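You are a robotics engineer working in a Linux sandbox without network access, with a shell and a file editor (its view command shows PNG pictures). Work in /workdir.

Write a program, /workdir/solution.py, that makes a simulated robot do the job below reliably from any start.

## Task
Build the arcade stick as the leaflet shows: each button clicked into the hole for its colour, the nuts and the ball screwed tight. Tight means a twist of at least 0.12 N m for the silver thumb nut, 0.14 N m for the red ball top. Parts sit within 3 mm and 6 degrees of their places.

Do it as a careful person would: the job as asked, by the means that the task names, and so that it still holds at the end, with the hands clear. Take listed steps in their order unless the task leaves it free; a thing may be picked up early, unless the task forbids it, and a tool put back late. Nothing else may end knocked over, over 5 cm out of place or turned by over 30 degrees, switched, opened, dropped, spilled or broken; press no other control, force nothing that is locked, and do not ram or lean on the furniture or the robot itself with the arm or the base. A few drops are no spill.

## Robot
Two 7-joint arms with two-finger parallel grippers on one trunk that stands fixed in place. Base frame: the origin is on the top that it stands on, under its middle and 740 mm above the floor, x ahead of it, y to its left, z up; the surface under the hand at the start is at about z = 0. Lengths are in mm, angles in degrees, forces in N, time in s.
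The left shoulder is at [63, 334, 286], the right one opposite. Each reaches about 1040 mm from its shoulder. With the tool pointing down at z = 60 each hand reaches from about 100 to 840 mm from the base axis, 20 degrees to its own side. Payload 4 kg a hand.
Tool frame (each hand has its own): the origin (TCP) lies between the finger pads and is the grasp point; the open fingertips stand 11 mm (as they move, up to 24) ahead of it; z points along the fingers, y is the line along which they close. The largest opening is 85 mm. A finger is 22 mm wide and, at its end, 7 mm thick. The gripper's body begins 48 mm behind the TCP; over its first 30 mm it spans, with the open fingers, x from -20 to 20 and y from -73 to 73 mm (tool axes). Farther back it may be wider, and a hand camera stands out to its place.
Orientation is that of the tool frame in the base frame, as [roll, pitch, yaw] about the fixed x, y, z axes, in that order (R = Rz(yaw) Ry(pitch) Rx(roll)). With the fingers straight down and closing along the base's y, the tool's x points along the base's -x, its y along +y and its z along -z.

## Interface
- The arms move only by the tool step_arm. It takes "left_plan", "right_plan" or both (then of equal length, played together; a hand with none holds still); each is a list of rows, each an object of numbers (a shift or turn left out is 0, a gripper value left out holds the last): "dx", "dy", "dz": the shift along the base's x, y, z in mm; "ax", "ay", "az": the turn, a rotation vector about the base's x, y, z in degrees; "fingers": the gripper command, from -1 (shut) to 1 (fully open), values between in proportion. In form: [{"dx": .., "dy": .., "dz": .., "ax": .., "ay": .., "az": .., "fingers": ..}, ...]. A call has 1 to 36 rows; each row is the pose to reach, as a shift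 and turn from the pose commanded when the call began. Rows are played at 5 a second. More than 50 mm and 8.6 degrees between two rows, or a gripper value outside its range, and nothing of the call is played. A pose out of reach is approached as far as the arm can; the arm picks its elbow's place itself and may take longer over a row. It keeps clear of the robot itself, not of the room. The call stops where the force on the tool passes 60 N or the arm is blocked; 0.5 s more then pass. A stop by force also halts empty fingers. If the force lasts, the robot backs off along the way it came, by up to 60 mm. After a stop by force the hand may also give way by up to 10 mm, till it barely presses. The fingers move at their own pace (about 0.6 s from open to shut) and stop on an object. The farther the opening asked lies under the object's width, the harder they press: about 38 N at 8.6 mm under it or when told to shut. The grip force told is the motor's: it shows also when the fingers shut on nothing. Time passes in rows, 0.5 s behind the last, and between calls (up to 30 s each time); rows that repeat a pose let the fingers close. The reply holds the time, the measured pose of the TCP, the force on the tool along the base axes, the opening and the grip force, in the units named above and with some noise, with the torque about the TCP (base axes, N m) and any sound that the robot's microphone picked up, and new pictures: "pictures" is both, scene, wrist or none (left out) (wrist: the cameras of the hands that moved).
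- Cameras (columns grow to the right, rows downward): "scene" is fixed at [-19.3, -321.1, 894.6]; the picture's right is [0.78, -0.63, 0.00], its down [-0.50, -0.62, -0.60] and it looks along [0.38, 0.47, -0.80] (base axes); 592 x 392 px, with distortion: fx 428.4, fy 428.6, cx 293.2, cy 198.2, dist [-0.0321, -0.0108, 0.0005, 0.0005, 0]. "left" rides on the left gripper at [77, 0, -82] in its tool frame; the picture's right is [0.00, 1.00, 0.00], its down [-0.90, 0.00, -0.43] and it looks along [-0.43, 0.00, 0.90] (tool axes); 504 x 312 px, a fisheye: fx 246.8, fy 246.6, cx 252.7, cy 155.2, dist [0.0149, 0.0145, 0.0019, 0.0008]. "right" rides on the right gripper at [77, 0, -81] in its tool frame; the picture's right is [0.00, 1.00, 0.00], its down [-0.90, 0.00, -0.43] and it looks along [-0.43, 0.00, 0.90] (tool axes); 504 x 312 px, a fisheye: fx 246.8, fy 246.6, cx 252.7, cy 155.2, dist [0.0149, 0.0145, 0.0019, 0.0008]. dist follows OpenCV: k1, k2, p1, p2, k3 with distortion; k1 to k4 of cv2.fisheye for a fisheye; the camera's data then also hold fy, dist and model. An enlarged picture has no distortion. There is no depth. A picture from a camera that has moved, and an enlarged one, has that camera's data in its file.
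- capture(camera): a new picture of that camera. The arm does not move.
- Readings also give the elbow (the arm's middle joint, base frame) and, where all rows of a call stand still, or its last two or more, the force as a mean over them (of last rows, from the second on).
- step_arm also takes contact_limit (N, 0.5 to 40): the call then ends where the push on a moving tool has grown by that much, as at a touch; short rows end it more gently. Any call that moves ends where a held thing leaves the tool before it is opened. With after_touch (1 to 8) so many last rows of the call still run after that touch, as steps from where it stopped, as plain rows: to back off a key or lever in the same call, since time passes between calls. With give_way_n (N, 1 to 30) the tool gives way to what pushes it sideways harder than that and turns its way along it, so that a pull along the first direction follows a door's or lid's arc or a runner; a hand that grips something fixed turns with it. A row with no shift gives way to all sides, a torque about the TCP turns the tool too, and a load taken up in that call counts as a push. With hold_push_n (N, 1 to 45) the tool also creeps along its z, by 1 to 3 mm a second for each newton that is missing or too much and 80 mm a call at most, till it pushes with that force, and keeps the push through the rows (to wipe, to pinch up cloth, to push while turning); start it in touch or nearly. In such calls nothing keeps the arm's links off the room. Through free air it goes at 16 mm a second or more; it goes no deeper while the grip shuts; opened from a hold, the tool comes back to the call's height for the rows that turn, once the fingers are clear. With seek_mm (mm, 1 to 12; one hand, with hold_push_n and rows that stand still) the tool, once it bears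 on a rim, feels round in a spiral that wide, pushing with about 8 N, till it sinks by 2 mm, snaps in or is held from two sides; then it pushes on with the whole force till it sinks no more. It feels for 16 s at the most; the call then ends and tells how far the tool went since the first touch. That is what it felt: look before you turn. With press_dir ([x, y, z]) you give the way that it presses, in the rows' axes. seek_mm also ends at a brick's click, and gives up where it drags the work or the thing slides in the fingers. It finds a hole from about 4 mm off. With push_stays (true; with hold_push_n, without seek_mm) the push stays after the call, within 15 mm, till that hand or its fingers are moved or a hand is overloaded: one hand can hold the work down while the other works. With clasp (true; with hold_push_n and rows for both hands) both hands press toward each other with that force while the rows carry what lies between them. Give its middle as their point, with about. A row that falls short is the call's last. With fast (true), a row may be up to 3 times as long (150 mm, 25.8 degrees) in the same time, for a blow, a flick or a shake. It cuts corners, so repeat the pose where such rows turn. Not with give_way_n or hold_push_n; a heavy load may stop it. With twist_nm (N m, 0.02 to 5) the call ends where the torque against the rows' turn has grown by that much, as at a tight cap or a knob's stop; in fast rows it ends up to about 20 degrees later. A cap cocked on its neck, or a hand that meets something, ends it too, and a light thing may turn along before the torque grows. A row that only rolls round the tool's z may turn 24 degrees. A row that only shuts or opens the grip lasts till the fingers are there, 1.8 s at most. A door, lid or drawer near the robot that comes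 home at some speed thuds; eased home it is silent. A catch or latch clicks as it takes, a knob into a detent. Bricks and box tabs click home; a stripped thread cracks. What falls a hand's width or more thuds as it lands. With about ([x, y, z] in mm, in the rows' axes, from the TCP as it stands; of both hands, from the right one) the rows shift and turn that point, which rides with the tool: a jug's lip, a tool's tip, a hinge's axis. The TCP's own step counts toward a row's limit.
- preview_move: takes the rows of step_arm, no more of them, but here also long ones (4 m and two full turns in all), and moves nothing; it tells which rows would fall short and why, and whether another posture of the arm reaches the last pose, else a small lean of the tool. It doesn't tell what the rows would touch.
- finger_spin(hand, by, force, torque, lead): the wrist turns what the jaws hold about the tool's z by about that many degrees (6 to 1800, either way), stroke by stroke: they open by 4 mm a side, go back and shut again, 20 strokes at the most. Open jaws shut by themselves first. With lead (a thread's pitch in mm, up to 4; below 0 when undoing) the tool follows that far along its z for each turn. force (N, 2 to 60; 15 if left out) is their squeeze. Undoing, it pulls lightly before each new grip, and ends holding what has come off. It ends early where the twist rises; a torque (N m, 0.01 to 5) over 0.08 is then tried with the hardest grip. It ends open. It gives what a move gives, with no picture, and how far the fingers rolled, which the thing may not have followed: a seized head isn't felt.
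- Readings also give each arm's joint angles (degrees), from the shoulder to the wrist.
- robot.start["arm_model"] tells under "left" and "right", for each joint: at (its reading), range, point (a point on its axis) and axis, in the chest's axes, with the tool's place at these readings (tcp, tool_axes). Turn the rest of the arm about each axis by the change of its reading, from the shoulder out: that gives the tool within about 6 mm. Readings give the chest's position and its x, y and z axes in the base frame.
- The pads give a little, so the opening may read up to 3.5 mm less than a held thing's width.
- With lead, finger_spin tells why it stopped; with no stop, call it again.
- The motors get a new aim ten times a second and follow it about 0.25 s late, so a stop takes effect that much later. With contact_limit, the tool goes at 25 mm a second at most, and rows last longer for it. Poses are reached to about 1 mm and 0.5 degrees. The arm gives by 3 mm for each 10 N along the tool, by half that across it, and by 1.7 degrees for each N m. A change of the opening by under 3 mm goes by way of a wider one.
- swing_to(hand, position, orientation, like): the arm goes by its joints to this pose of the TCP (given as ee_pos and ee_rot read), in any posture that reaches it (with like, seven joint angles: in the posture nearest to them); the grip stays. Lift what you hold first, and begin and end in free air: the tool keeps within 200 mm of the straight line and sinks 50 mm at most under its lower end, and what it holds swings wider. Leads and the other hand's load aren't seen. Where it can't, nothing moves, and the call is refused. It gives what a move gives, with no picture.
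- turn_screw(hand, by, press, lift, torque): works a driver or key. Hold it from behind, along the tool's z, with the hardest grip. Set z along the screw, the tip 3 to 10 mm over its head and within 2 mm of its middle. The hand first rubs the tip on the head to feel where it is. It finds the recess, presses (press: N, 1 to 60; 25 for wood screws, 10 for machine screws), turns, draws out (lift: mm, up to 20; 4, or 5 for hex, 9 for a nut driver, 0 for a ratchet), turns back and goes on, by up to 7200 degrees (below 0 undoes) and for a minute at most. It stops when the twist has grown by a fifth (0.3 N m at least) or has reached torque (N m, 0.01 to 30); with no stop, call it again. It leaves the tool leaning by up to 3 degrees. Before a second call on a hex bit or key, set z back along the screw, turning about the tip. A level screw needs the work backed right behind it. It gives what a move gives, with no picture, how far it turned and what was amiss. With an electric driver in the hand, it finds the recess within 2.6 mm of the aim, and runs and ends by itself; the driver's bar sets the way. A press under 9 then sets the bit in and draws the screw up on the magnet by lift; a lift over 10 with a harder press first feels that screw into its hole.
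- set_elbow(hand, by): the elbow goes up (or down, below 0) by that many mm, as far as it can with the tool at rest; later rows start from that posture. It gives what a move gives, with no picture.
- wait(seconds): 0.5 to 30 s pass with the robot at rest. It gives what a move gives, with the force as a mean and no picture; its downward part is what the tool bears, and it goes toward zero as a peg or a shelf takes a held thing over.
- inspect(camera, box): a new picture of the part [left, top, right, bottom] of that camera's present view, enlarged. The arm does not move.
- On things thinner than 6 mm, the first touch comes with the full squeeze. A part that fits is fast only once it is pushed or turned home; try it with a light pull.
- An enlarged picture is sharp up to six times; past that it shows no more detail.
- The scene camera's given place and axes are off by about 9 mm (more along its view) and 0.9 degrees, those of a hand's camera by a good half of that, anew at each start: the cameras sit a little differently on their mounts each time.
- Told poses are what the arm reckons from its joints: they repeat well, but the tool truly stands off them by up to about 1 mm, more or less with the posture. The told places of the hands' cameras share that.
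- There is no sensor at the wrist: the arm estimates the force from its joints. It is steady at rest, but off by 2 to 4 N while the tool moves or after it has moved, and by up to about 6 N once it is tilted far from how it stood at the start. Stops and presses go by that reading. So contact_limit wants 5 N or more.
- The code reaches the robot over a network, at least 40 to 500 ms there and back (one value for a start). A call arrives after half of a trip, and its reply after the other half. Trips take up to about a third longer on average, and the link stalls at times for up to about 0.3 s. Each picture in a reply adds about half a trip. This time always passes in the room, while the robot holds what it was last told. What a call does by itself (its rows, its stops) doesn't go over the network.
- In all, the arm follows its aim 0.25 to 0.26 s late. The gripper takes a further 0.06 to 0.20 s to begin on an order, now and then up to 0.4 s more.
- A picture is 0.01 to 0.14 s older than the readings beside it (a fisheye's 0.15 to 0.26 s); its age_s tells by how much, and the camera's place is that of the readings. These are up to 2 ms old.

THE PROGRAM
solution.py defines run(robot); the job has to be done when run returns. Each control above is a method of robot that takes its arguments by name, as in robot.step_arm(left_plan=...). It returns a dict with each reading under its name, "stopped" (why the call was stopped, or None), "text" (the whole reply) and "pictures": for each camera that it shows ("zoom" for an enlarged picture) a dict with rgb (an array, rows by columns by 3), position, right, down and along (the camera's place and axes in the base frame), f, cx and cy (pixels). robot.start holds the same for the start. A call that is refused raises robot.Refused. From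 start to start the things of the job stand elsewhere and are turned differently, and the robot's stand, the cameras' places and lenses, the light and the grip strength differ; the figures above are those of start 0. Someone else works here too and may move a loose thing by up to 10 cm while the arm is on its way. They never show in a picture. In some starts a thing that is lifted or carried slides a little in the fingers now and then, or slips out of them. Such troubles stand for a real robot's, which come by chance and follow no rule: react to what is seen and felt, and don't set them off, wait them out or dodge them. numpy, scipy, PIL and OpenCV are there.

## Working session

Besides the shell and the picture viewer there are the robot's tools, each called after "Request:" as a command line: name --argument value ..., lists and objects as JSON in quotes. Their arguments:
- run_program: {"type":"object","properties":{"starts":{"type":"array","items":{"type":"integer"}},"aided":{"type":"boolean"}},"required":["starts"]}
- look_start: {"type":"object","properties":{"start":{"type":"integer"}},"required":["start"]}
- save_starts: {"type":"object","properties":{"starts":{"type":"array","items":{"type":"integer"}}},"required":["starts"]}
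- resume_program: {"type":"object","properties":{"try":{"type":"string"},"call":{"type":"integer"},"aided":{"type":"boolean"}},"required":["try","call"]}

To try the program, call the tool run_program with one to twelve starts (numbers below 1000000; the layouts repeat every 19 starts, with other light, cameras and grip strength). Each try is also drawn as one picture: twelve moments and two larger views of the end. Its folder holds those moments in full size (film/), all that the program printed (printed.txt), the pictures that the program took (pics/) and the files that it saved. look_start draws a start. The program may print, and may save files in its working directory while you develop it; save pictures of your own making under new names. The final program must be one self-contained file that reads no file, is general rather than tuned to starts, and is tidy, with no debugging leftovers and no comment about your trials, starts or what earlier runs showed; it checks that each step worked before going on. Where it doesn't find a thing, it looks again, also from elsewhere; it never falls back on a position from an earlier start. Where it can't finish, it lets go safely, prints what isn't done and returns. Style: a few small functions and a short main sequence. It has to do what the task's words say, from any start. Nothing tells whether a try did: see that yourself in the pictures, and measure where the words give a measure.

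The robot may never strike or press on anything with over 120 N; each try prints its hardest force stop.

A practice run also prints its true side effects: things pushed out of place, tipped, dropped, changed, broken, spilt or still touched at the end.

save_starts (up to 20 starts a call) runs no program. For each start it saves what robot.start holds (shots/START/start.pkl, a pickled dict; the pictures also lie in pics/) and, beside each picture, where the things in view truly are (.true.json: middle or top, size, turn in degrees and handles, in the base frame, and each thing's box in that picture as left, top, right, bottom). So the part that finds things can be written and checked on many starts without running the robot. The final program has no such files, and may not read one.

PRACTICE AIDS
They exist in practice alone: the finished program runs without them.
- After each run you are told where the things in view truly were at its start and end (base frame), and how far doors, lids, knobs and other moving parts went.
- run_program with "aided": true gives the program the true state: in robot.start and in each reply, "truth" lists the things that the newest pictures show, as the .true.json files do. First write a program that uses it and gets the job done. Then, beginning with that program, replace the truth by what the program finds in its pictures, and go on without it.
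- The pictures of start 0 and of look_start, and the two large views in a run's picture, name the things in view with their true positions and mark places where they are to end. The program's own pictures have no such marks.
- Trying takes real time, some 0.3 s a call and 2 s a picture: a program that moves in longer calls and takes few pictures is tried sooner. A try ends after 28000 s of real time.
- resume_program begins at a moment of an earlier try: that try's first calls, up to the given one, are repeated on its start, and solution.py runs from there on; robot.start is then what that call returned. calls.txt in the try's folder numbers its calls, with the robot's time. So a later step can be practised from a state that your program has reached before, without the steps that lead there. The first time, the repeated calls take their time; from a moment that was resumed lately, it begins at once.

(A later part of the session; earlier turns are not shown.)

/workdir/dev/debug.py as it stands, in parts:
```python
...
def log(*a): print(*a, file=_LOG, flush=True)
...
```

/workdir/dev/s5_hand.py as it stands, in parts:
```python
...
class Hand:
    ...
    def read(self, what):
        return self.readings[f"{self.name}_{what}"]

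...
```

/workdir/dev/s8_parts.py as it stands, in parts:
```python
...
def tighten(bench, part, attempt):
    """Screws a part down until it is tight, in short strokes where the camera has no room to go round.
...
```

Request:
run_program --starts '[61,62,66,67,68,69,71,72,73,74,75,57]' --aided true

```text
start 61: the program ran to its end; ended at 2421 s after 784 calls; force stops 0; side effects: none; picture: runs/022_start61/film.png
truly, at the start (base frame, mm): arcade stick case middle [322.0, 144.0, 47.0], turned -90.0 degrees; button panel middle [341.0, 382.0, 16.0], turned 4.0 degrees; lever sleeve middle [326.0, -15.0, 21.0], turned 36.0 degrees; dust disc middle [513.0, -37.0, 15.0], turned -92.0 degrees; silver thumb nut middle [511.0, 266.0, 7.0], turned -12.0 degrees; silver thumb nut middle [192.0, 6.0, 7.0], turned -129.0 degrees; silver thumb nut middle [456.0, 255.0, 7.0], turned 15.0 degrees; silver thumb nut middle [515.0, 190.0, 7.0], turned -28.0 degrees; red arcade button middle [369.0, -109.0, 17.0], turned -96.0 degrees; red arcade button middle [253.0, -49.0, 17.0], turned -35.0 degrees; yellow arcade button middle [120.0, -15.0, 17.0], turned 96.0 degrees; yellow arcade button middle [599.0, -111.0, 17.0], turned 150.0 degrees; green arcade button middle [377.0, -45.0, 17.0], turned -111.0 degrees; green arcade button middle [111.0, 37.0, 17.0], turned 178.0 degrees; blue arcade button middle [447.0, -13.0, 17.0], turned 2.0 degrees; blue arcade button middle [310.0, -113.0, 17.0], turned -109.0 degrees
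truly, at the end (base frame, mm): arcade stick case middle [321.0, 143.0, 47.0], turned -90.0 degrees; button panel middle [321.0, 143.0, 50.0], turned -90.0 degrees; lever sleeve middle [313.0, 223.0, 61.0], turned 110.0 degrees; dust disc middle [313.0, 223.0, 53.0], turned -24.0 degrees; silver thumb nut middle [391.0, 32.0, 58.0], turned -80.0 degrees; silver thumb nut middle [249.0, 33.0, 58.0], turned 152.0 degrees; silver thumb nut middle [393.0, 254.0, 58.0], turned 54.0 degrees; silver thumb nut middle [251.0, 255.0, 58.0], turned 12.0 degrees; red arcade button middle [327.0, 163.0, 45.0], turned -70.0 degrees; red arcade button middle [286.0, 164.0, 45.0], turned -41.0 degrees; yellow arcade button middle [297.0, 123.0, 45.0], turned 46.0 degrees; yellow arcade button middle [338.0, 123.0, 45.0], turned -173.0 degrees; green arcade button middle [338.0, 83.0, 45.0], turned -7.0 degrees; green arcade button middle [297.0, 83.0, 45.0], turned -145.0 degrees; blue arcade button middle [332.0, 43.0, 45.0], turned 46.0 degrees; blue arcade button middle [291.0, 44.0, 45.0], turned -136.0 degrees
Trying again: the case is not where it was
Trying again: the case is not where it was
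Trying again: the case is not where it was
The arcade stick is built.

start 62: the program ran to its end; ended at 799 s after 227 calls; force stops 0; side effects: none; picture: runs/022_start62/film.png
truly, at the start (base frame, mm): arcade stick case middle [319.0, 246.0, 47.0], turned -89.0 degrees; button panel middle [363.0, 488.0, 16.0], turned 0.0 degrees; lever sleeve middle [166.0, 205.0, 21.0], turned -111.0 degrees; dust disc middle [512.0, 53.0, 15.0], turned -90.0 degrees; silver thumb nut middle [523.0, 340.0, 7.0], turned -87.0 degrees; silver thumb nut middle [516.0, 302.0, 7.0], turned -72.0 degrees; silver thumb nut middle [518.0, 225.0, 7.0], turned -96.0 degrees; silver thumb nut middle [510.0, 164.0, 7.0], turned -95.0 degrees; red arcade button middle [616.0, -32.0, 17.0], turned 156.0 degrees; red arcade button middle [117.0, 77.0, 17.0], turned -74.0 degrees; yellow arcade button middle [305.0, 56.0, 17.0], turned -105.0 degrees; yellow arcade button middle [444.0, 12.0, 17.0], turned -112.0 degrees; green arcade button middle [364.0, 75.0, 17.0], turned -98.0 degrees; green arcade button middle [47.0, 119.0, 17.0], turned 15.0 degrees; blue arcade button middle [427.0, 81.0, 17.0], turned -171.0 degrees; blue arcade button middle [290.0, -3.0, 17.0], turned -74.0 degrees
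truly, at the end (base frame, mm): arcade stick case middle [344.0, 266.0, 47.0], turned -93.0 degrees; button panel middle [345.0, 267.0, 50.0], turned -93.0 degrees; lever sleeve middle [166.0, 205.0, 21.0], turned -111.0 degrees; dust disc middle [512.0, 53.0, 15.0], turned -90.0 degrees; silver thumb nut middle [268.0, 159.0, 63.0], turned 163.0 degrees; silver thumb nut middle [421.0, 373.0, 61.0], turned 165.0 degrees; silver thumb nut middle [410.0, 152.0, 63.0], turned -124.0 degrees; silver thumb nut middle [279.0, 380.0, 58.0], turned -53.0 degrees; red arcade button middle [616.0, -32.0, 17.0], turned 156.0 degrees; red arcade button middle [117.0, 77.0, 17.0], turned -74.0 degrees; yellow arcade button middle [305.0, 56.0, 17.0], turned -105.0 degrees; yellow arcade button middle [444.0, 12.0, 17.0], turned -112.0 degrees; green arcade button middle [364.0, 75.0, 17.0], turned -98.0 degrees; green arcade button middle [47.0, 119.0, 17.0], turned 15.0 degrees; blue arcade button middle [427.0, 81.0, 17.0], turned -171.0 degrees; blue arcade button middle [290.0, -3.0, 17.0], turned -74.0 degrees
Trying again: the thumb nut did not come tight
Trying again: the thumb nut did not come tight
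Trying again: the case is not where it was
Stopped: the case is not where it was. Not done: thumb nut, black button, red button, yellow button, green button, blue button, sleeve, dust disc, ball top.

start 66: the program ran to its end; ended at 2207 s after 712 calls; force stops 0; side effects: none; picture: runs/022_start66/film.png
truly, at the start (base frame, mm): arcade stick case middle [272.0, 94.0, 47.0], turned -90.0 degrees; button panel middle [324.0, 326.0, 16.0], turned 1.0 degrees; lever sleeve middle [570.0, -166.0, 21.0], turned -133.0 degrees; dust disc middle [462.0, -97.0, 15.0], turned -90.0 degrees; silver thumb nut middle [462.0, 202.0, 7.0], turned -85.0 degrees; silver thumb nut middle [460.0, 159.0, 7.0], turned -77.0 degrees; silver thumb nut middle [459.0, 115.0, 7.0], turned -102.0 degrees; silver thumb nut middle [467.0, 75.0, 7.0], turned -85.0 degrees; red arcade button middle [265.0, -154.0, 17.0], turned 80.0 degrees; red arcade button middle [192.0, -108.0, 17.0], turned -62.0 degrees; yellow arcade button middle [260.0, -81.0, 17.0], turned -97.0 degrees; yellow arcade button middle [136.0, -12.0, 17.0], turned 92.0 degrees; green arcade button middle [101.0, 172.0, 17.0], turned 51.0 degrees; green arcade button middle [125.0, -79.0, 17.0], turned -7.0 degrees; blue arcade button middle [323.0, -141.0, 17.0], turned 79.0 degrees; blue arcade button middle [72.0, -231.0, 17.0], turned 145.0 degrees
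truly, at the end (base frame, mm): arcade stick case middle [272.0, 94.0, 47.0], turned -90.0 degrees; button panel middle [272.0, 94.0, 50.0], turned -90.0 degrees; lever sleeve middle [264.0, 174.0, 61.0], turned -112.0 degrees; dust disc middle [264.0, 175.0, 53.0], turned -38.0 degrees; silver thumb nut middle [342.0, -17.0, 58.0], turned -151.0 degrees; silver thumb nut middle [200.0, -17.0, 58.0], turned 144.0 degrees; silver thumb nut middle [202.0, 205.0, 58.0], turned 14.0 degrees; silver thumb nut middle [344.0, 205.0, 58.0], turned -54.0 degrees; red arcade button middle [278.0, 114.0, 45.0], turned 89.0 degrees; red arcade button middle [237.0, 115.0, 45.0], turned -143.0 degrees; yellow arcade button middle [290.0, 74.0, 45.0], turned -83.0 degrees; yellow arcade button middle [249.0, 75.0, 45.0], turned -5.0 degrees; green arcade button middle [249.0, 35.0, 45.0], turned 32.0 degrees; green arcade button middle [290.0, 34.0, 45.0], turned 80.0 degrees; blue arcade button middle [283.0, -6.0, 45.0], turned 99.0 degrees; blue arcade button middle [242.0, -5.0, 45.0], turned 127.0 degrees
The arcade stick is built.

start 67: the program ran to its end; ended at 2726 s after 784 calls; force stops 0; side effects: none; picture: runs/022_start67/film.png
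truly, at the start (base frame, mm): arcade stick case middle [226.0, 227.0, 47.0], turned -90.0 degrees; button panel middle [277.0, 484.0, 16.0], turned 0.0 degrees; lever sleeve middle [173.0, 7.0, 21.0], turned 76.0 degrees; dust disc middle [414.0, 99.0, 15.0], turned -93.0 degrees; silver thumb nut middle [415.0, 366.0, 7.0], turned -129.0 degrees; silver thumb nut middle [404.0, 205.0, 7.0], turned 50.0 degrees; silver thumb nut middle [411.0, 321.0, 7.0], turned 5.0 degrees; silver thumb nut middle [350.0, 70.0, 7.0], turned -162.0 degrees; red arcade button middle [285.0, -15.0, 17.0], turned -84.0 degrees; red arcade button middle [70.0, 86.0, 17.0], turned -27.0 degrees; yellow arcade button middle [-47.0, 85.0, 17.0], turned -110.0 degrees; yellow arcade button middle [348.0, -16.0, 17.0], turned 53.0 degrees; green arcade button middle [508.0, -57.0, 17.0], turned -96.0 degrees; green arcade button middle [119.0, -21.0, 17.0], turned -99.0 degrees; blue arcade button middle [354.0, 135.0, 17.0], turned -94.0 degrees; blue arcade button middle [235.0, 59.0, 17.0], turned 18.0 degrees
truly, at the end (base frame, mm): arcade stick case middle [224.0, 228.0, 47.0], turned -90.0 degrees; button panel middle [223.0, 228.0, 50.0], turned -90.0 degrees; lever sleeve middle [216.0, 308.0, 61.0], turned -90.0 degrees; dust disc middle [216.0, 308.0, 53.0], turned -34.0 degrees; silver thumb nut middle [153.0, 117.0, 58.0], turned 121.0 degrees; silver thumb nut middle [294.0, 340.0, 58.0], turned 65.0 degrees; silver thumb nut middle [295.0, 118.0, 58.0], turned -73.0 degrees; silver thumb nut middle [152.0, 339.0, 58.0], turned 2.0 degrees; red arcade button middle [229.0, 248.0, 45.0], turned -63.0 degrees; red arcade button middle [188.0, 248.0, 45.0], turned -128.0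 degrees; yellow arcade button middle [241.0, 208.0, 45.0], turned -68.0 degrees; yellow arcade button middle [200.0, 208.0, 45.0], turned 111.0 degrees; green arcade button middle [241.0, 168.0, 45.0], turned -117.0 degrees; green arcade button middle [200.0, 168.0, 45.0], turned -103.0 degrees; blue arcade button middle [236.0, 128.0, 45.0], turned -38.0 degrees; blue arcade button middle [195.0, 128.0, 45.0], turned -20.0 degrees
The arcade stick is built.

start 68: the program ran to its end; ended at 2260 s after 729 calls; force stops 0; side effects: none; picture: runs/022_start68/film.png
truly, at the start (base frame, mm): arcade stick case middle [322.0, 144.0, 47.0], turned -90.0 degrees; button panel middle [377.0, 383.0, 16.0], turned 0.0 degrees; lever sleeve middle [444.0, -138.0, 21.0], turned -90.0 degrees; dust disc middle [512.0, -47.0, 15.0], turned -90.0 degrees; silver thumb nut middle [463.0, 258.0, 7.0], turned 20.0 degrees; silver thumb nut middle [508.0, 186.0, 7.0], turned 19.0 degrees; silver thumb nut middle [584.0, -147.0, 7.0], turned 170.0 degrees; silver thumb nut middle [500.0, 139.0, 7.0], turned 111.0 degrees; red arcade button middle [405.0, -90.0, 17.0], turned 40.0 degrees; red arcade button middle [180.0, 203.0, 17.0], turned -76.0 degrees; yellow arcade button middle [105.0, 32.0, 17.0], turned 62.0 degrees; yellow arcade button middle [639.0, -116.0, 17.0], turned 122.0 degrees; green arcade button middle [394.0, -32.0, 17.0], turned -86.0 degrees; green arcade button middle [210.0, -113.0, 17.0], turned -156.0 degrees; blue arcade button middle [318.0, -56.0, 17.0], turned 98.0 degrees; blue arcade button middle [149.0, -72.0, 17.0], turned 105.0 degrees
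truly, at the end (base frame, mm): arcade stick case middle [323.0, 143.0, 47.0], turned -90.0 degrees; button panel middle [323.0, 143.0, 50.0], turned -90.0 degrees; lever sleeve middle [314.0, 223.0, 61.0], turned 33.0 degrees; dust disc middle [314.0, 223.0, 53.0], turned -41.0 degrees; silver thumb nut middle [394.0, 254.0, 58.0], turned 132.0 degrees; silver thumb nut middle [394.0, 32.0, 58.0], turned -103.0 degrees; silver thumb nut middle [252.0, 32.0, 58.0], turned 24.0 degrees; silver thumb nut middle [252.0, 254.0, 58.0], turned 119.0 degrees; red arcade button middle [288.0, 162.0, 45.0], turned 71.0 degrees; red arcade button middle [329.0, 163.0, 45.0], turned -92.0 degrees; yellow arcade button middle [300.0, 122.0, 45.0], turned 10.0 degrees; yellow arcade button middle [341.0, 123.0, 45.0], turned 161.0 degrees; green arcade button middle [341.0, 83.0, 45.0], turned 63.0 degrees; green arcade button middle [300.0, 82.0, 45.0], turned -135.0 degrees; blue arcade button middle [336.0, 43.0, 45.0], turned 119.0 degrees; blue arcade button middle [295.0, 42.0, 45.0], turned 122.0 degrees
Trying again: the fingers did not close on a thumb nut
The arcade stick is built.

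start 69: the program ran to its end; ended at 561 s after 266 calls; force stops 0; side effects: none; picture: runs/022_start69/film.png
truly, at the start (base frame, mm): arcade stick case middle [329.0, 150.0, 47.0], turned -90.0 degrees; button panel middle [347.0, 390.0, 16.0], turned -2.0 degrees; lever sleeve middle [510.0, 177.0, 21.0], turned -104.0 degrees; dust disc middle [512.0, -46.0, 15.0], turned -90.0 degrees; silver thumb nut middle [512.0, 277.0, 7.0], turned -98.0 degrees; silver thumb nut middle [508.0, 218.0, 7.0], turned 123.0 degrees; silver thumb nut middle [647.0, -97.0, 7.0], turned 168.0 degrees; silver thumb nut middle [516.0, 129.0, 7.0], turned -168.0 degrees; red arcade button middle [246.0, -115.0, 17.0], turned 24.0 degrees; red arcade button middle [113.0, -11.0, 17.0], turned -28.0 degrees; yellow arcade button middle [307.0, -61.0, 17.0], turned -87.0 degrees; yellow arcade button middle [437.0, -105.0, 17.0], turned 19.0 degrees; green arcade button middle [647.0, -157.0, 17.0], turned -116.0 degrees; green arcade button middle [200.0, 125.0, 17.0], turned -45.0 degrees; blue arcade button middle [440.0, -14.0, 17.0], turned 34.0 degrees; blue arcade button middle [370.0, -48.0, 17.0], turned -164.0 degrees
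truly, at the end (base frame, mm): arcade stick case middle [329.0, 151.0, 47.0], turned -90.0 degrees; button panel middle [329.0, 150.0, 50.0], turned -90.0 degrees; lever sleeve middle [510.0, 177.0, 21.0], turned -104.0 degrees; dust disc middle [512.0, -46.0, 15.0], turned -90.0 degrees; silver thumb nut middle [542.0, 253.0, 9.0], turned -85.0 degrees; silver thumb nut middle [390.0, 255.0, 59.0], turned 163.0 degrees; silver thumb nut middle [647.0, -97.0, 7.0], turned 168.0 degrees; silver thumb nut middle [258.0, 262.0, 63.0], turned -109.0 degrees; red arcade button middle [246.0, -115.0, 17.0], turned 24.0 degrees; red arcade button middle [113.0, -11.0, 17.0], turned -28.0 degrees; yellow arcade button middle [307.0, -61.0, 17.0], turned -87.0 degrees; yellow arcade button middle [437.0, -105.0, 17.0], turned 19.0 degrees; green arcade button middle [647.0, -157.0, 17.0], turned -116.0 degrees; green arcade button middle [200.0, 125.0, 17.0], turned -45.0 degrees; blue arcade button middle [440.0, -14.0, 17.0], turned 34.0 degrees; blue arcade button middle [370.0, -48.0, 17.0], turned -164.0 degrees
Trying again: the thumb nut is not in its place
Trying again: the fingers did not close on a thumb nut
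Trying again: the left hand lost what it held
Trying again: the thumb nut is not where it was
Trying again: no thumb nut is to be seen within reach
Stopped: no thumb nut is to be seen within reach. Not done: thumb nut, black button, red button, yellow button, green button, blue button, sleeve, dust disc, ball top.

start 71: the program ran to its end; ended at 2893 s after 801 calls; force stops 0; side effects: none; picture: runs/022_start71/film.png
truly, at the start (base frame, mm): arcade stick case middle [272.0, 94.0, 47.0], turned -90.0 degrees; button panel middle [319.0, 338.0, 16.0], turned -1.0 degrees; lever sleeve middle [496.0, -194.0, 21.0], turned -153.0 degrees; dust disc middle [462.0, -82.0, 15.0], turned -89.0 degrees; silver thumb nut middle [414.0, 129.0, 7.0], turned 155.0 degrees; silver thumb nut middle [462.0, 142.0, 7.0], turned 137.0 degrees; silver thumb nut middle [451.0, 62.0, 7.0], turned -100.0 degrees; silver thumb nut middle [593.0, -158.0, 7.0], turned 93.0 degrees; red arcade button middle [333.0, -157.0, 17.0], turned -101.0 degrees; red arcade button middle [249.0, -92.0, 17.0], turned 176.0 degrees; yellow arcade button middle [188.0, -128.0, 17.0], turned 8.0 degrees; yellow arcade button middle [311.0, -83.0, 17.0], turned 22.0 degrees; green arcade button middle [389.0, -124.0, 17.0], turned 81.0 degrees; green arcade button middle [84.0, -123.0, 17.0], turned 34.0 degrees; blue arcade button middle [571.0, -226.0, 17.0], turned -128.0 degrees; blue arcade button middle [115.0, 45.0, 17.0], turned 137.0 degrees
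truly, at the end (base frame, mm): arcade stick case middle [271.0, 94.0, 47.0], turned -90.0 degrees; button panel middle [271.0, 93.0, 50.0], turned -90.0 degrees; lever sleeve middle [263.0, 174.0, 61.0], turned -68.0 degrees; dust disc middle [263.0, 174.0, 53.0], turned -36.0 degrees; silver thumb nut middle [342.0, 205.0, 58.0], turned 147.0 degrees; silver thumb nut middle [199.0, -17.0, 58.0], turned -16.0 degrees; silver thumb nut middle [200.0, 205.0, 58.0], turned -90.0 degrees; silver thumb nut middle [341.0, -17.0, 58.0], turned -62.0 degrees; red arcade button middle [277.0, 113.0, 45.0], turned -70.0 degrees; red arcade button middle [236.0, 113.0, 45.0], turned 75.0 degrees; yellow arcade button middle [248.0, 73.0, 45.0], turned 30.0 degrees; yellow arcade button middle [289.0, 73.0, 45.0], turned 116.0 degrees; green arcade button middle [289.0, 33.0, 45.0], turned -176.0 degrees; green arcade button middle [248.0, 33.0, 45.0], turned 18.0 degrees; blue arcade button middle [242.0, -7.0, 45.0], turned 173.0 degrees; blue arcade button middle [283.0, -7.0, 45.0], turned -156.0 degrees
Trying again: the thumb nut did not come tight
The arcade stick is built.

start 72: the program ran to its end; ended at 2530 s after 849 calls; force stops 0; side effects: none; picture: runs/022_start72/film.png
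truly, at the start (base frame, mm): arcade stick case middle [322.0, 244.0, 47.0], turned -90.0 degrees; button panel middle [302.0, 487.0, 16.0], turned 3.0 degrees; lever sleeve middle [421.0, 67.0, 21.0], turned -6.0 degrees; dust disc middle [512.0, 53.0, 15.0], turned -90.0 degrees; silver thumb nut middle [505.0, 412.0, 7.0], turned -83.0 degrees; silver thumb nut middle [514.0, 283.0, 7.0], turned -69.0 degrees; silver thumb nut middle [507.0, 198.0, 7.0], turned -85.0 degrees; silver thumb nut middle [511.0, 157.0, 7.0], turned -29.0 degrees; red arcade button middle [393.0, 8.0, 17.0], turned 63.0 degrees; red arcade button middle [328.0, -12.0, 17.0], turned 130.0 degrees; yellow arcade button middle [52.0, 115.0, 17.0], turned 37.0 degrees; yellow arcade button middle [455.0, 204.0, 17.0], turned 128.0 degrees; green arcade button middle [367.0, 72.0, 17.0], turned -83.0 degrees; green arcade button middle [129.0, 206.0, 17.0], turned -82.0 degrees; blue arcade button middle [589.0, -91.0, 17.0], turned 177.0 degrees; blue arcade button middle [161.0, 83.0, 17.0], turned 132.0 degrees
truly, at the end (base frame, mm): arcade stick case middle [336.0, 306.0, 47.0], turned -93.0 degrees; button panel middle [337.0, 305.0, 50.0], turned -93.0 degrees; lever sleeve middle [332.0, 386.0, 61.0], turned 4.0 degrees; dust disc middle [331.0, 385.0, 53.0], turned -12.0 degrees; silver thumb nut middle [413.0, 413.0, 58.0], turned -147.0 degrees; silver thumb nut middle [260.0, 199.0, 58.0], turned 107.0 degrees; silver thumb nut middle [271.0, 420.0, 58.0], turned -50.0 degrees; silver thumb nut middle [401.0, 191.0, 58.0], turned -93.0 degrees; red arcade button middle [344.0, 325.0, 45.0], turned 81.0 degrees; red arcade button middle [303.0, 327.0, 45.0], turned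 26.0 degrees; yellow arcade button middle [354.0, 284.0, 45.0], turned 84.0 degrees; yellow arcade button middle [313.0, 286.0, 45.0], turned 108.0 degrees; green arcade button middle [311.0, 246.0, 45.0], turned -132.0 degrees; green arcade button middle [352.0, 244.0, 45.0], turned 46.0 degrees; blue arcade button middle [303.0, 207.0, 45.0], turned 93.0 degrees; blue arcade button middle [344.0, 205.0, 45.0], turned -125.0 degrees
Trying again: the fingers did not close on a thumb nut
Trying again: the thumb nut did not come tight
Trying again: the case is not where it was
Trying again: the thumb nut did not come tight
Trying again: the ball top did not come tight
Trying again: the case is not where it was
The arcade stick is built.

start 73: the program ran to its end; ended at 2237 s after 716 calls; force stops 0; side effects: none; picture: runs/022_start73/film.png
truly, at the start (base frame, mm): arcade stick case middle [322.0, 144.0, 47.0], turned -90.0 degrees; button panel middle [372.0, 391.0, 16.0], turned 2.0 degrees; lever sleeve middle [497.0, 5.0, 27.0], turned -164.0 degrees; dust disc middle [512.0, -47.0, 15.0], turned -90.0 degrees; silver thumb nut middle [498.0, 260.0, 7.0], turned 71.0 degrees; silver thumb nut middle [448.0, 261.0, 7.0], turned -107.0 degrees; silver thumb nut middle [507.0, 72.0, 7.0], turned 94.0 degrees; silver thumb nut middle [516.0, 192.0, 7.0], turned -109.0 degrees; red arcade button middle [92.0, -118.0, 17.0], turned 10.0 degrees; red arcade button middle [237.0, -69.0, 17.0], turned -175.0 degrees; yellow arcade button middle [614.0, -126.0, 17.0], turned -25.0 degrees; yellow arcade button middle [430.0, -96.0, 17.0], turned -5.0 degrees; green arcade button middle [393.0, -24.0, 17.0], turned -92.0 degrees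; green arcade button middle [88.0, 89.0, 17.0], turned 128.0 degrees; blue arcade button middle [448.0, -25.0, 17.0], turned -104.0 degrees; blue arcade button middle [367.0, -118.0, 17.0], turned 35.0 degrees
truly, at the end (base frame, mm): arcade stick case middle [321.0, 143.0, 47.0], turned -90.0 degrees; button panel middle [321.0, 143.0, 50.0], turned -90.0 degrees; lever sleeve middle [313.0, 223.0, 61.0], turned -118.0 degrees; dust disc middle [313.0, 223.0, 53.0], turned -40.0 degrees; silver thumb nut middle [392.0, 32.0, 58.0], turned -7.0 degrees; silver thumb nut middle [250.0, 32.0, 58.0], turned 160.0 degrees; silver thumb nut middle [251.0, 254.0, 58.0], turned -149.0 degrees; silver thumb nut middle [393.0, 254.0, 58.0], turned -97.0 degrees; red arcade button middle [286.0, 163.0, 45.0], turned -149.0 degrees; red arcade button middle [327.0, 163.0, 45.0], turned 175.0 degrees; yellow arcade button middle [298.0, 123.0, 45.0], turned 62.0 degrees; yellow arcade button middle [339.0, 123.0, 45.0], turned 8.0 degrees; green arcade button middle [339.0, 83.0, 45.0], turned 101.0 degrees; green arcade button middle [298.0, 83.0, 45.0], turned 88.0 degrees; blue arcade button middle [333.0, 43.0, 45.0], turned -75.0 degrees; blue arcade button middle [292.0, 43.0, 45.0], turned 12.0 degrees
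The arcade stick is built.

start 74: the program ran to its end; ended at 1929 s after 610 calls; force stops 0; side effects: none; picture: runs/022_start74/film.png
truly, at the start (base frame, mm): arcade stick case middle [270.0, 95.0, 47.0], turned -90.0 degrees; button panel middle [344.0, 335.0, 16.0], turned -3.0 degrees; lever sleeve middle [164.0, -93.0, 21.0], turned 143.0 degrees; dust disc middle [459.0, -96.0, 15.0], turned -87.0 degrees; silver thumb nut middle [456.0, 211.0, 7.0], turned -85.0 degrees; silver thumb nut middle [461.0, 118.0, 7.0], turned -112.0 degrees; silver thumb nut middle [267.0, -78.0, 7.0], turned 169.0 degrees; silver thumb nut middle [553.0, -173.0, 7.0], turned 101.0 degrees; red arcade button middle [367.0, -120.0, 17.0], turned 38.0 degrees; red arcade button middle [50.0, -182.0, 17.0], turned -117.0 degrees; yellow arcade button middle [120.0, -18.0, 17.0], turned -173.0 degrees; yellow arcade button middle [397.0, -53.0, 17.0], turned 163.0 degrees; green arcade button middle [121.0, 95.0, 17.0], turned -92.0 degrees; green arcade button middle [456.0, 23.0, 17.0], turned -114.0 degrees; blue arcade button middle [173.0, -164.0, 17.0], turned 123.0 degrees; blue arcade button middle [302.0, -154.0, 17.0], turned -53.0 degrees
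truly, at the end (base frame, mm): arcade stick case middle [272.0, 92.0, 47.0], turned -92.0 degrees; button panel middle [272.0, 92.0, 50.0], turned -92.0 degrees; lever sleeve middle [164.0, -93.0, 21.0], turned 143.0 degrees; dust disc middle [459.0, -96.0, 15.0], turned -87.0 degrees; silver thumb nut middle [197.0, -16.0, 58.0], turned 150.0 degrees; silver thumb nut middle [346.0, 201.0, 58.0], turned -88.0 degrees; silver thumb nut middle [205.0, 205.0, 58.0], turned 43.0 degrees; silver thumb nut middle [339.0, -21.0, 58.0], turned -10.0 degrees; red arcade button middle [279.0, 111.0, 45.0], turned 49.0 degrees; red arcade button middle [50.0, -182.0, 17.0], turned -117.0 degrees; yellow arcade button middle [120.0, -18.0, 17.0], turned -173.0 degrees; yellow arcade button middle [397.0, -53.0, 17.0], turned 163.0 degrees; green arcade button middle [121.0, 95.0, 17.0], turned -92.0 degrees; green arcade button middle [456.0, 23.0, 17.0], turned -114.0 degrees; blue arcade button middle [173.0, -164.0, 17.0], turned 123.0 degrees; blue arcade button middle [302.0, -154.0, 17.0], turned -53.0 degrees
Trying again: no red button is to be seen within reach
Trying again: no red button is to be seen within reach
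Trying again: no red button is to be seen within reach
Trying again: no red button is to be seen within reach
Trying again: no red button is to be seen within reach
Stopped: no red button is to be seen within reach. Not done: red button, yellow button, green button, blue button, sleeve, dust disc, ball top.

start 75: the program ran to its end; ended at 3038 s after 777 calls; force stops 0; side effects: none; picture: runs/022_start75/film.png
truly, at the start (base frame, mm): arcade stick case middle [272.0, 194.0, 47.0], turned -90.0 degrees; button panel middle [321.0, 440.0, 16.0], turned 3.0 degrees; lever sleeve middle [383.0, 306.0, 21.0], turned -78.0 degrees; dust disc middle [462.0, 16.0, 15.0], turned -89.0 degrees; silver thumb nut middle [460.0, 239.0, 7.0], turned 165.0 degrees; silver thumb nut middle [391.0, -47.0, 7.0], turned 43.0 degrees; silver thumb nut middle [411.0, 183.0, 7.0], turned -88.0 degrees; silver thumb nut middle [404.0, 128.0, 7.0], turned 58.0 degrees; red arcade button middle [333.0, -50.0, 17.0], turned 125.0 degrees; red arcade button middle [65.0, -131.0, 17.0], turned 4.0 degrees; yellow arcade button middle [118.0, 157.0, 17.0], turned -20.0 degrees; yellow arcade button middle [462.0, 141.0, 17.0], turned 113.0 degrees; green arcade button middle [558.0, -96.0, 17.0], turned -34.0 degrees; green arcade button middle [109.0, 18.0, 17.0], turned 14.0 degrees; blue arcade button middle [328.0, 11.0, 17.0], turned -106.0 degrees; blue arcade button middle [231.0, -23.0, 17.0], turned -87.0 degrees
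truly, at the end (base frame, mm): arcade stick case middle [272.0, 193.0, 47.0], turned -90.0 degrees; button panel middle [272.0, 192.0, 50.0], turned -90.0 degrees; lever sleeve middle [265.0, 273.0, 61.0], turned -66.0 degrees; dust disc middle [265.0, 272.0, 53.0], turned 5.0 degrees; silver thumb nut middle [342.0, 81.0, 58.0], turned 71.0 degrees; silver thumb nut middle [343.0, 303.0, 58.0], turned -39.0 degrees; silver thumb nut middle [200.0, 82.0, 58.0], turned 29.0 degrees; silver thumb nut middle [202.0, 304.0, 58.0], turned -173.0 degrees; red arcade button middle [238.0, 213.0, 45.0], turned 151.0 degrees; red arcade button middle [279.0, 212.0, 45.0], turned -12.0 degrees; yellow arcade button middle [249.0, 172.0, 45.0], turned -66.0 degrees; yellow arcade button middle [290.0, 172.0, 45.0], turned 120.0 degrees; green arcade button middle [290.0, 132.0, 45.0], turned -69.0 degrees; green arcade button middle [249.0, 132.0, 45.0], turned 33.0 degrees; blue arcade button middle [284.0, 92.0, 45.0], turned -49.0 degrees; blue arcade button middle [243.0, 93.0, 45.0], turned -111.0 degrees
Trying again: the thumb nut did not come tight
Trying again: the thumb nut did not come tight
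Trying again: the thumb nut did not come tight
The arcade stick is built.

start 57: the program ran to its end; ended at 2714 s after 529 calls; force stops 0; side effects: none; picture: runs/022_start57/film.png
truly, at the start (base frame, mm): arcade stick case middle [272.0, 144.0, 47.0], turned -90.0 degrees; button panel middle [327.0, 384.0, 16.0], turned 0.0 degrees; lever sleeve middle [247.0, -98.0, 21.0], turned 10.0 degrees; dust disc middle [464.0, -70.0, 15.0], turned -90.0 degrees; silver thumb nut middle [489.0, 394.0, 7.0], turned -120.0 degrees; silver thumb nut middle [445.0, 256.0, 7.0], turned -66.0 degrees; silver thumb nut middle [420.0, 138.0, 7.0], turned 25.0 degrees; silver thumb nut middle [439.0, 65.0, 7.0], turned 164.0 degrees; red arcade button middle [344.0, -23.0, 17.0], turned -16.0 degrees; red arcade button middle [106.0, -22.0, 17.0], turned -165.0 degrees; yellow arcade button middle [159.0, -95.0, 17.0], turned -28.0 degrees; yellow arcade button middle [521.0, -184.0, 17.0], turned 141.0 degrees; green arcade button middle [412.0, 2.0, 17.0], turned -86.0 degrees; green arcade button middle [366.0, -99.0, 17.0], turned -173.0 degrees; blue arcade button middle [281.0, -35.0, 17.0], turned -69.0 degrees; blue arcade button middle [112.0, 79.0, 17.0], turned -4.0 degrees
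truly, at the end (base frame, mm): arcade stick case middle [271.0, 143.0, 47.0], turned -90.0 degrees; button panel middle [271.0, 143.0, 50.0], turned -90.0 degrees; lever sleeve middle [247.0, -98.0, 21.0], turned 10.0 degrees; dust disc middle [464.0, -70.0, 15.0], turned -90.0 degrees; silver thumb nut middle [342.0, 32.0, 59.0], turned -8.0 degrees; silver thumb nut middle [343.0, 254.0, 58.0], turned -68.0 degrees; silver thumb nut middle [201.0, 255.0, 58.0], turned 67.0 degrees; silver thumb nut middle [199.0, 33.0, 58.0], turned -5.0 degrees; red arcade button middle [344.0, -23.0, 17.0], turned -16.0 degrees; red arcade button middle [106.0, -22.0, 17.0], turned -165.0 degrees; yellow arcade button middle [159.0, -95.0, 17.0], turned -28.0 degrees; yellow arcade button middle [521.0, -184.0, 17.0], turned 141.0 degrees; green arcade button middle [412.0, 2.0, 17.0], turned -86.0 degrees; green arcade button middle [366.0, -99.0, 17.0], turned -173.0 degrees; blue arcade button middle [281.0, -35.0, 17.0], turned -69.0 degrees; blue arcade button middle [112.0, 79.0, 17.0], turned -4.0 degrees
Trying again: the left hand lost what it held
Trying again: the thumb nut did not come tight
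Trying again: the thumb nut did not come tight
Trying again: the thumb nut did not come tight
Trying again: the thumb nut did not come tight
Stopped: the thumb nut did not come tight. Not done: thumb nut, black button, red button, yellow button, green button, blue button, sleeve, dust disc, ball top.
```

```bash
cd /workdir; cat > tmp/spin.py <<'E'
import re,sys,glob
for r in sys.argv[1:]:
    L=open(glob.glob('/workdir/runs/%s*'%r)[0]+'/log.txt').read().split('\n'); print('--',r); cur=None
    def flush():
        if cur: print('  ',cur['h'],'n',len(cur['s']),'sum',round(sum(cur['s'])),'last',cur['s'][-3:],cur.get('p0'),cur.get('p1'),cur.get('e'),'|',cur.get('stop','')[:90], cur.get('sb',''))
    for l in L:
        if l.startswith('== STEP') or '!! SETBACK' in l:
            if cur and '!!' in l: cur['sb']='!!'+l[-25:]
            flush(); cur=None
        m=re.match(r"#(\d+) tighten.*? ([lr]) t (\S+) (\[.*?\]) (\[.*?\]).*roll\w*[^:]*': ([-0-9.]+)",l)
        if m:
            cur=cur or dict(h='#'+m[1]+' '+m[2]+' lean%d'%abs(eval(m[5])[1]),s=[],p0=m[4]); cur['s'].append(float(m[6])); cur['p1']=m[4]
            s=re.search(r'STOP (.*?)\{',l); cur['stop']=s[1] if s else ''
    flush()
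E
grep -m1 -E "^#[0-9]+ tighten.*\{" runs/022_start57/log.txt; python3 tmp/spin.py 022_start{57,62,71,72,75}
```

```text
#204 tighten r t 416.9 [200.6, 254.6, 79.4] [-179.9, 0.4, -58.9] F [-0.1, 0.0, 1.2] w 29.0 0.1 e [111, -4, 547] j3 12 j7 -128  {'fingers rolled': 60.0, 'strokes': 1}
-- 022_start57
   #204 r lean0 n 53 sum 3131 last [60.0, 60.0, 11.0] [200.6, 254.6, 79.4] [200.0, 254.1, 79.0] None | the twist at the wrist rose to the torque asked for  
   #319 r lean0 n 5 sum 3072 last [720.0, 211.0, 701.0] [342.3, 253.4, 77.8] [342.7, 254.0, 78.9] None |  !!mb nut did not come tight
   #338 r lean0 n 1 sum 359 last [359.0] [343.1, 254.1, 79.5] [343.1, 254.1, 79.5] None | the twist at the wrist rose to the torque asked for  
   #349 r lean0 n 4 sum 2188 last [720.0, 720.0, 28.0] [200.3, 32.2, 77.8] [199.7, 31.9, 79.5] None | the twist at the wrist rose to the torque asked for  
   #366 r lean0 n 5 sum 3600 last [720.0, 720.0, 720.0] [341.1, 31.6, 79.0] [341.5, 32.2, 78.7] None |  !!mb nut did not come tight
   #385 r lean0 n 5 sum 3600 last [720.0, 720.0, 720.0] [341.6, 31.6, 80.1] [341.5, 31.6, 79.0] None |  !!mb nut did not come tight
   #404 r lean10 n 60 sum 3600 last [60.0, 60.0, 60.0] [338.3, 36.0, 80.9] [338.5, 35.0, 80.1] None |  !!mb nut did not come tight
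-- 022_start62
   #180 r lean0 n 4 sum 2182 last [720.0, 720.0, 22.0] [242.5, 354.3, 77.5] [243.5, 355.2, 79.6] None | the twist at the wrist rose to the torque asked for  
   #200 l lean0 n 2 sum 942 last [720.0, 222.0] [384.2, 359.0, 77.6] [386.0, 360.1, 79.5] None | the arm was blocked (upper arm on something outside); the commanded pose is now the measur !!mb nut did not come tight
   #214 l lean1 n 1 sum 272 last [272.0] [395.1, 356.4, 78.0] [395.1, 356.4, 78.0] None | the arm was blocked (upper arm on something outside); the commanded pose is now the measur !!mb nut did not come tight
-- 022_start71
   #200 r lean0 n 5 sum 2956 last [720.0, 396.0, 400.0] [201.1, 205.0, 77.2] [200.5, 205.0, 79.5] None |  !!mb nut did not come tight
   #219 r lean0 n 1 sum 228 last [228.0] [200.7, 205.0, 78.7] [200.7, 205.0, 78.7] None | the twist at the wrist rose to the torque asked for  
   #230 r lean0 n 5 sum 2878 last [720.0, 450.0, 268.0] [342.9, 205.8, 78.0] [343.5, 205.8, 78.5] None | the twist at the wrist rose to the torque asked for  
   #253 l lean0 n 54 sum 3192 last [60.0, 60.0, 12.0] [201.4, -18.2, 78.7] [199.0, -17.6, 80.0] None | the twist at the wrist rose to the torque asked for  
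   #370 l lean0 n 5 sum 2896 last [720.0, 560.0, 176.0] [341.4, -18.5, 78.4] [342.3, -17.4, 79.5] None | the twist at the wrist rose to the torque asked for  
   #788 r lean0 n 4 sum 2162 last [720.0, 720.0, 2.0] [264.2, 174.6, 113.3] [263.4, 174.2, 113.0] None | the twist at the wrist rose to the torque asked for  
-- 022_start72
   #197 r lean0 n 4 sum 2192 last [720.0, 720.0, 32.0] [250.9, 355.2, 77.3] [251.6, 356.7, 78.8] None | the twist at the wrist rose to the torque asked for  
   #217 l lean1 n 1 sum 271 last [271.0] [395.8, 358.1, 79.2] [395.8, 358.1, 79.2] None | the arm was blocked (upper arm on something outside); the commanded pose is now the measur !!mb nut did not come tight
   #235 l lean10 n 32 sum 1902 last [60.0, 60.0, 42.0] [411.7, 375.3, 80.5] [412.7, 375.1, 81.4] None | the twist at the wrist rose to the torque asked for  
   #312 r lean0 n 5 sum 3012 last [720.0, 437.0, 415.0] [267.1, 160.7, 78.8] [266.3, 160.4, 78.2] None |  !!mb nut did not come tight
   #331 r lean0 n 1 sum 21 last [21.0] [266.0, 160.4, 79.1] [266.0, 160.4, 79.1] None | the twist at the wrist rose to the torque asked for  
   #342 r lean0 n 4 sum 2197 last [720.0, 720.0, 37.0] [408.6, 157.4, 79.0] [409.1, 157.0, 79.6] None | the twist at the wrist rose to the torque asked for  
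   #758 l lean0 n 1 sum 142 last [142.0] [334.9, 350.3, 113.6] [334.9, 350.3, 113.6] None | the arm was blocked (upper arm on something outside); the commanded pose is now the measur !!ll top did not come tight
   #778 l lean10 n 33 sum 1922 last [60.0, 60.0, 2.0] [333.5, 380.7, 114.7] [335.4, 379.7, 115.0] None | the twist at the wrist rose to the torque asked for  
-- 022_start75
   #177 r lean0 n 37 sum 2202 last [60.0, 60.0, 42.0] [202.1, 303.2, 79.7] [200.4, 304.4, 79.5] None | the twist at the wrist rose to the torque asked for  
   #260 r lean0 n 5 sum 2916 last [720.0, 249.0, 507.0] [342.5, 304.0, 78.2] [343.1, 303.4, 78.2] None |  !!mb nut did not come tight
   #279 r lean0 n 5 sum 2706 last [598.0, 527.0, 590.0] [343.1, 304.3, 78.3] [343.4, 303.2, 77.7] None |  !!mb nut did not come tight
   #298 r lean12 n 1 sum 12 last [12.0] [344.2, 296.5, 80.7] [344.2, 296.5, 80.7] None | the twist at the wrist rose to the torque asked for  
   #309 r lean0 n 4 sum 2162 last [720.0, 720.0, 2.0] [200.7, 83.0, 78.6] [200.6, 82.5, 79.0] None | the twist at the wrist rose to the torque asked for  
   #326 r lean0 n 5 sum 3352 last [720.0, 674.0, 518.0] [342.7, 81.1, 78.3] [342.2, 81.1, 80.0] None |  !!mb nut did not come tight
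   #345 r lean0 n 3 sum 1289 last [720.0, 539.0, 30.0] [342.4, 81.5, 80.6] [342.4, 79.4, 79.3] None | the twist at the wrist rose to the torque asked for  
   #766 r lean0 n 3 sum 2131 last [720.0, 720.0, 691.0] [265.3, 272.8, 111.8] [266.4, 271.4, 112.4] None | the twist at the wrist rose to the torque asked for  
```

```bash
cd /workdir; grep -E "^#(31[6-9]|32[0-9]|33[0-9]|36[4-9]|37[0-5]) " runs/022_start57/log.txt | grep -E "tighten" | sed -E 's/, /,/g' | cut -c1-210; echo; grep -E "^#(19[5-9]|20[0-4]|21[0-4]) " runs/022_start62/log.txt | sed -E 's/, /,/g' | cut -c1-330; head -c 600 runs/022_start57/calls.txt; grep -E "^32[13]\b" runs/022_start57/calls.txt
```

```text
#316 shot 57 check_panel<visit<tighten
#317 descend<tighten r t 1001.1 [342.1,254.0,102.0] [179.9,-0.1,-85.7] F [1.6,-1.0,1.1] w 29.7 0.1 e [213,-12,515] j3 3 j7 -149  
#318 descend<tighten r t 1003.0 [341.7,254.4,79.7] [179.9,-0.1,-85.7] F [2.1,0.1,1.3] w 29.7 0.0 e [218,-9,507] j3 1 j7 -149  
#319 tighten r t 1060.0 [342.3,253.4,77.8] [-180.0,0.2,-86.6] F [1.9,0.2,0.1] w 29.7 0.1 e [180,9,504] j3 19 j7 -142  {'fingers rolled': 720.0,'strokes': 5}
#320 tighten r t 1060.8 [342.3,253.6,78.9] [-179.9,0.2,-86.6] F [1.7,0.1,-0.5] w 29.7 0.1 e [180,9,504] j3 19 j7 -142  
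#321 tighten r t 1118.2 [342.6,253.9,77.2] [-180.0,0.7,-86.6] F [-0.3,0.2,-0.7] w 29.7 0.0 e [177,10,504] j3 20 j7 -140  {'fingers rolled': 720.0,'strokes': 5}
#322 tighten r t 1119.0 [341.6,253.2,79.1] [179.9,0.0,-86.6] F [0.4,-0.5,-0.7] w 29.7 0.0 e [176,12,502] j3 20 j7 -141  
#323 tighten r t 1175.8 [342.5,254.2,78.1] [180.0,0.7,-86.5] F [1.0,0.1,-0.2] w 30.8 0.0 e [175,11,504] j3 21 j7 -140  {'fingers rolled': 720.0,'strokes': 5}
#324 tighten r t 1176.6 [341.7,253.5,79.0] [-180.0,-0.1,-86.5] F [1.1,0.2,-0.2] w 30.8 0.1 e [175,13,501] j3 21 j7 -141  
#325 tighten r t 1239.1 [342.4,254.1,77.6] [-179.6,0.7,47.1] F [1.6,0.9,0.6] w 30.8 0.0 e [239,-16,502] j3 -7 j7 -20  {'fingers rolled': 211.0,'strokes': 7}
#326 tighten r t 1239.9 [342.5,254.3,80.0] [179.8,0.2,47.1] F [1.0,1.0,0.3] w 30.8 0.0 e [236,-17,505] j3 -7 j7 -20  
#327 tighten r t 1304.4 [342.7,254.0,78.9] [-180.0,0.1,-118.4] F [2.3,-0.3,-0.3] w 29.7 0.1 e [162,20,496] j3 28 j7 -170  {'fingers rolled': 701.0,'strokes': 6}
#328 tighten r t 1305.2 [341.7,254.0,79.4] [-180.0,0.1,-118.4] F [2.2,-0.2,-0.6] w 29.7 0.1 e [161,20,497] j3 28 j7 -170  
#329 rise<tighten r t 1306.4 [342.2,253.2,94.9] [-179.9,0.1,-118.4] F [0.5,0.2,-2.1] w 30.1 0.0 e [160,16,503] j3 28 j7 -170  
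#330 rise<tighten r t 1307.6 [341.9,253.8,170.7] [-179.9,0.1,-118.4] F [0.5,1.9,1.1] w 29.7 0.1 e [160,1,526] j3 29 j7 -172  
#331 grip<rise<tighten r t 1309.0 [341.9,253.5,170.2] [-180.0,0.1,-118.4] F [-0.1,1.0,1.4] w 85.0 0.1 e [160,1,526] j3 29 j7 -172  
#335 shot 58 check_panel<visit<tighten
#336 descend<tighten r t 1329.2 [342.8,254.2,102.0] [179.8,-0.3,-175.7] F [0.0,0.2,1.2] w 30.1 0.1 e [227,-19,515] j3 -3 j7 119  
#337 descend<tighten r t 1331.0 [341.9,254.2,79.3] [179.8,-0.3,-175.7] F [0.7,-0.7,1.9] w 30.1 0.0 e [225,-13,507] j3 -1 j7 120  
#338 tighten r t 1364.6 [343.1,254.1,79.5] [-179.5,-0.1,1.1] F [0.3,-0.9,0.2] w 29.7 0.0 e [173,13,503] j3 22 j7 -52 STOP the twist at the wrist rose to the torque asked for {'fingers rolled': 359.0,'strokes': 
#339 rise<tighten r t 1365.8 [343.0,254.3,95.1] [-179.5,-0.2,1.1] F [1.2,-1.0,-1.2] w 29.7 0.0 e [172,9,509] j3 22 j7 -52  
#364 descend<tighten r t 1580.9 [341.6,31.7,102.7] [179.8,0.3,142.0] F [0.4,0.4,0.6] w 29.0 0.1 e [211,-150,635] j3 -1 j7 89  
#365 descend<tighten r t 1582.7 [340.9,31.5,78.7] [179.8,0.3,142.0] F [-0.9,-0.2,0.8] w 29.0 0.1 e [221,-139,625] j3 -2 j7 88  
#366 tighten r t 1631.2 [341.1,31.6,79.0] [-179.5,0.0,-37.9] F [1.7,-1.4,0.0] w 30.8 0.1 e [163,-93,618] j3 24 j7 -71  {'fingers rolled': 720.0,'strokes': 5}
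#367 tighten r t 1632.0 [342.0,32.1,79.1] [-180.0,0.1,-38.0] F [1.6,-1.6,0.7] w 30.8 0.1 e [165,-92,617] j3 24 j7 -71  
#368 tighten r t 1689.2 [342.1,31.7,79.0] [179.5,0.0,-38.5] F [0.5,-0.2,-0.3] w 29.7 0.0 e [181,-104,620] j3 17 j7 -77  {'fingers rolled': 720.0,'strokes': 6}
#369 tighten r t 1690.0 [342.0,31.8,79.1] [-179.9,0.0,-38.5] F [0.4,-0.2,-0.5] w 29.7 0.1 e [180,-106,621] j3 17 j7 -77  
#370 tighten r t 1747.6 [341.5,31.5,78.6] [-179.1,0.3,-38.5] F [-0.4,0.1,0.1] w 29.7 0.0 e [185,-113,624] j3 14 j7 -78  {'fingers rolled': 720.0,'strokes': 6}
#371 tighten r t 1748.4 [341.6,31.8,79.8] [179.9,0.0,-38.5] F [-0.4,-0.6,0.2] w 29.7 0.0 e [184,-109,622] j3 15 j7 -79  
#372 tighten r t 1806.0 [342.0,31.9,79.0] [179.6,-0.3,-38.7] F [0.3,0.6,0.7] w 29.7 0.0 e [186,-109,621] j3 14 j7 -80  {'fingers rolled': 720.0,'strokes': 6}
#373 tighten r t 1806.9 [341.9,31.8,79.0] [-179.9,0.1,-38.7] F [-0.1,0.6,0.4] w 29.7 0.0 e [187,-111,622] j3 14 j7 -79  
#374 tighten r t 1864.7 [341.5,32.2,78.7] [-179.9,0.3,-39.1] F [-0.9,-1.1,-0.7] w 29.7 0.0 e [188,-112,622] j3 14 j7 -80  {'fingers rolled': 720.0,'strokes': 6}
#375 tighten r t 1865.5 [341.7,31.9,78.8] [-179.9,-0.3,-39.1] F [-0.3,-1.3,0.2] w 29.7 0.0 e [186,-110,622] j3 14 j7 -80  

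#195 swing<travel<approach l t 638.1 [384.8,360.9,169.8] [179.9,-0.1,-143.2] F [1.8,-1.2,-0.2] w 85.1 0.1 e [159,327,695] j3 13 j7 153  
#197 shot 50 check_panel<visit<tighten
#198 descend<tighten l t 642.5 [384.5,359.2,102.4] [-179.9,0.0,-142.9] F [2.6,-0.6,0.7] w 29.4 0.1 e [217,328,676] j3 10 j7 156  
#199 descend<tighten l t 644.6 [384.6,359.2,79.6] [-179.9,0.0,-142.9] F [0.8,-1.0,-0.6] w 29.4 0.1 e [239,331,667] j3 9 j7 157  
#200 tighten l t 702.3 [384.2,359.0,77.6] [179.9,-0.2,-143.0] F [2.0,0.3,1.2] w 29.4 0.1 e [237,460,645] j3 -40 j7 111  {'fingers rolled': 720.0,'strokes': 5}
#201 tighten l t 703.3 [384.4,359.3,79.3] [-179.7,0.0,-143.1] F [1.0,-0.6,-0.5] w 29.4 0.0 e [233,461,646] j3 -40 j7 111  
#202 tighten l t 722.6 [386.0,360.1,79.5] [179.1,0.1,138.5] F [1.7,-1.4,-0.9] w 19.8 23.9 e [241,534,607] j3 -60 j7 170 STOP the arm was blocked (upper arm on something outside); the commanded pose is now the measured one {'the left upper arm leant on something,up to 68 N': '','stops so far': 1,'fingers rolled': 222.0,'strokes':
#203 rise<tighten l t 724.0 [387.4,356.7,86.4] [178.0,0.2,137.5] F [2.7,0.5,-9.0] w 19.8 23.5 e [239,534,608] j3 -63 j7 169 STOP stopped in row 3 (left hand): the arm was blocked (upper arm on something outside); the commanded pose is now the measured one {'the left upper arm leant on something,up to 62 N': '','stops so far': 2}
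#204 rise<tighten l t 725.2 [388.0,354.1,92.9] [177.4,0.1,136.6] F [0.6,-1.6,-10.4] w 19.8 24.0 e [236,534,609] j3 -65 j7 169 STOP stopped in row 2 (left hand): the arm was blocked (upper arm on something outside); the commanded pose is now the measured one {'the left upper arm leant on something,up to 56 N': '','stops so far': 
#211 shot 51 check_panel<visit<tighten
#212 descend<tighten l t 751.0 [393.8,356.1,102.3] [180.0,0.1,126.6] F [1.3,-0.5,-0.2] w 29.4 0.0 e [223,327,674] j3 10 j7 -114  {'stops so far': 5}
#213 descend<tighten l t 753.1 [393.6,356.6,78.9] [180.0,0.1,126.6] F [1.8,0.8,-1.2] w 29.4 0.2 e [245,328,664] j3 9 j7 -113  {'stops so far': 5}
#214 tighten l t 763.4 [395.1,356.4,78.0] [179.8,1.2,-149.2] F [0.3,1.2,7.9] w 19.5 24.1 e [249,534,602] j3 -61 j7 97 STOP the arm was blocked (upper arm on something outside); the commanded pose is now the measured one {'the left upper arm leant on something,up to 92 N': '','stops so far': 6,'fingers rolled': 272.0,'strokes': 2
1 2.1 s swing_to
2 6.3 s swing_to
3 9.2 s swing_to
4 14.9 s swing_to
5 15.0 s inspect
6 17.2 s swing_to
7 17.3 s inspect
8 23.1 s swing_to
9 23.2 s inspect
10 25.3 s swing_to
11 25.4 s inspect
12 30.0 s swing_to
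13 30.1 s inspect
14 32.3 s swing_to
15 32.4 s inspect
16 34.5 s swing_to
17 37.4 s swing_to
18 40.3 s swing_to
19 47.1 s swing_to
20 47.2 s inspect
21 49.2 s swing_to
22 49.3 s inspect
23 55.1 s swing_to
24 55.2 s inspect
25 57.4 s swing_to
26 57.5 s inspect
27 59.9 s swing_to
28 60.0 s inspect
29 62.1 s swing_to
30 62.2 s inspect
31 94.7 s swing_to
32 94.8 s inspect
33 99.2 s swing_t321 1118.2 s finger_spin
323 1175.8 s finger_spin
```

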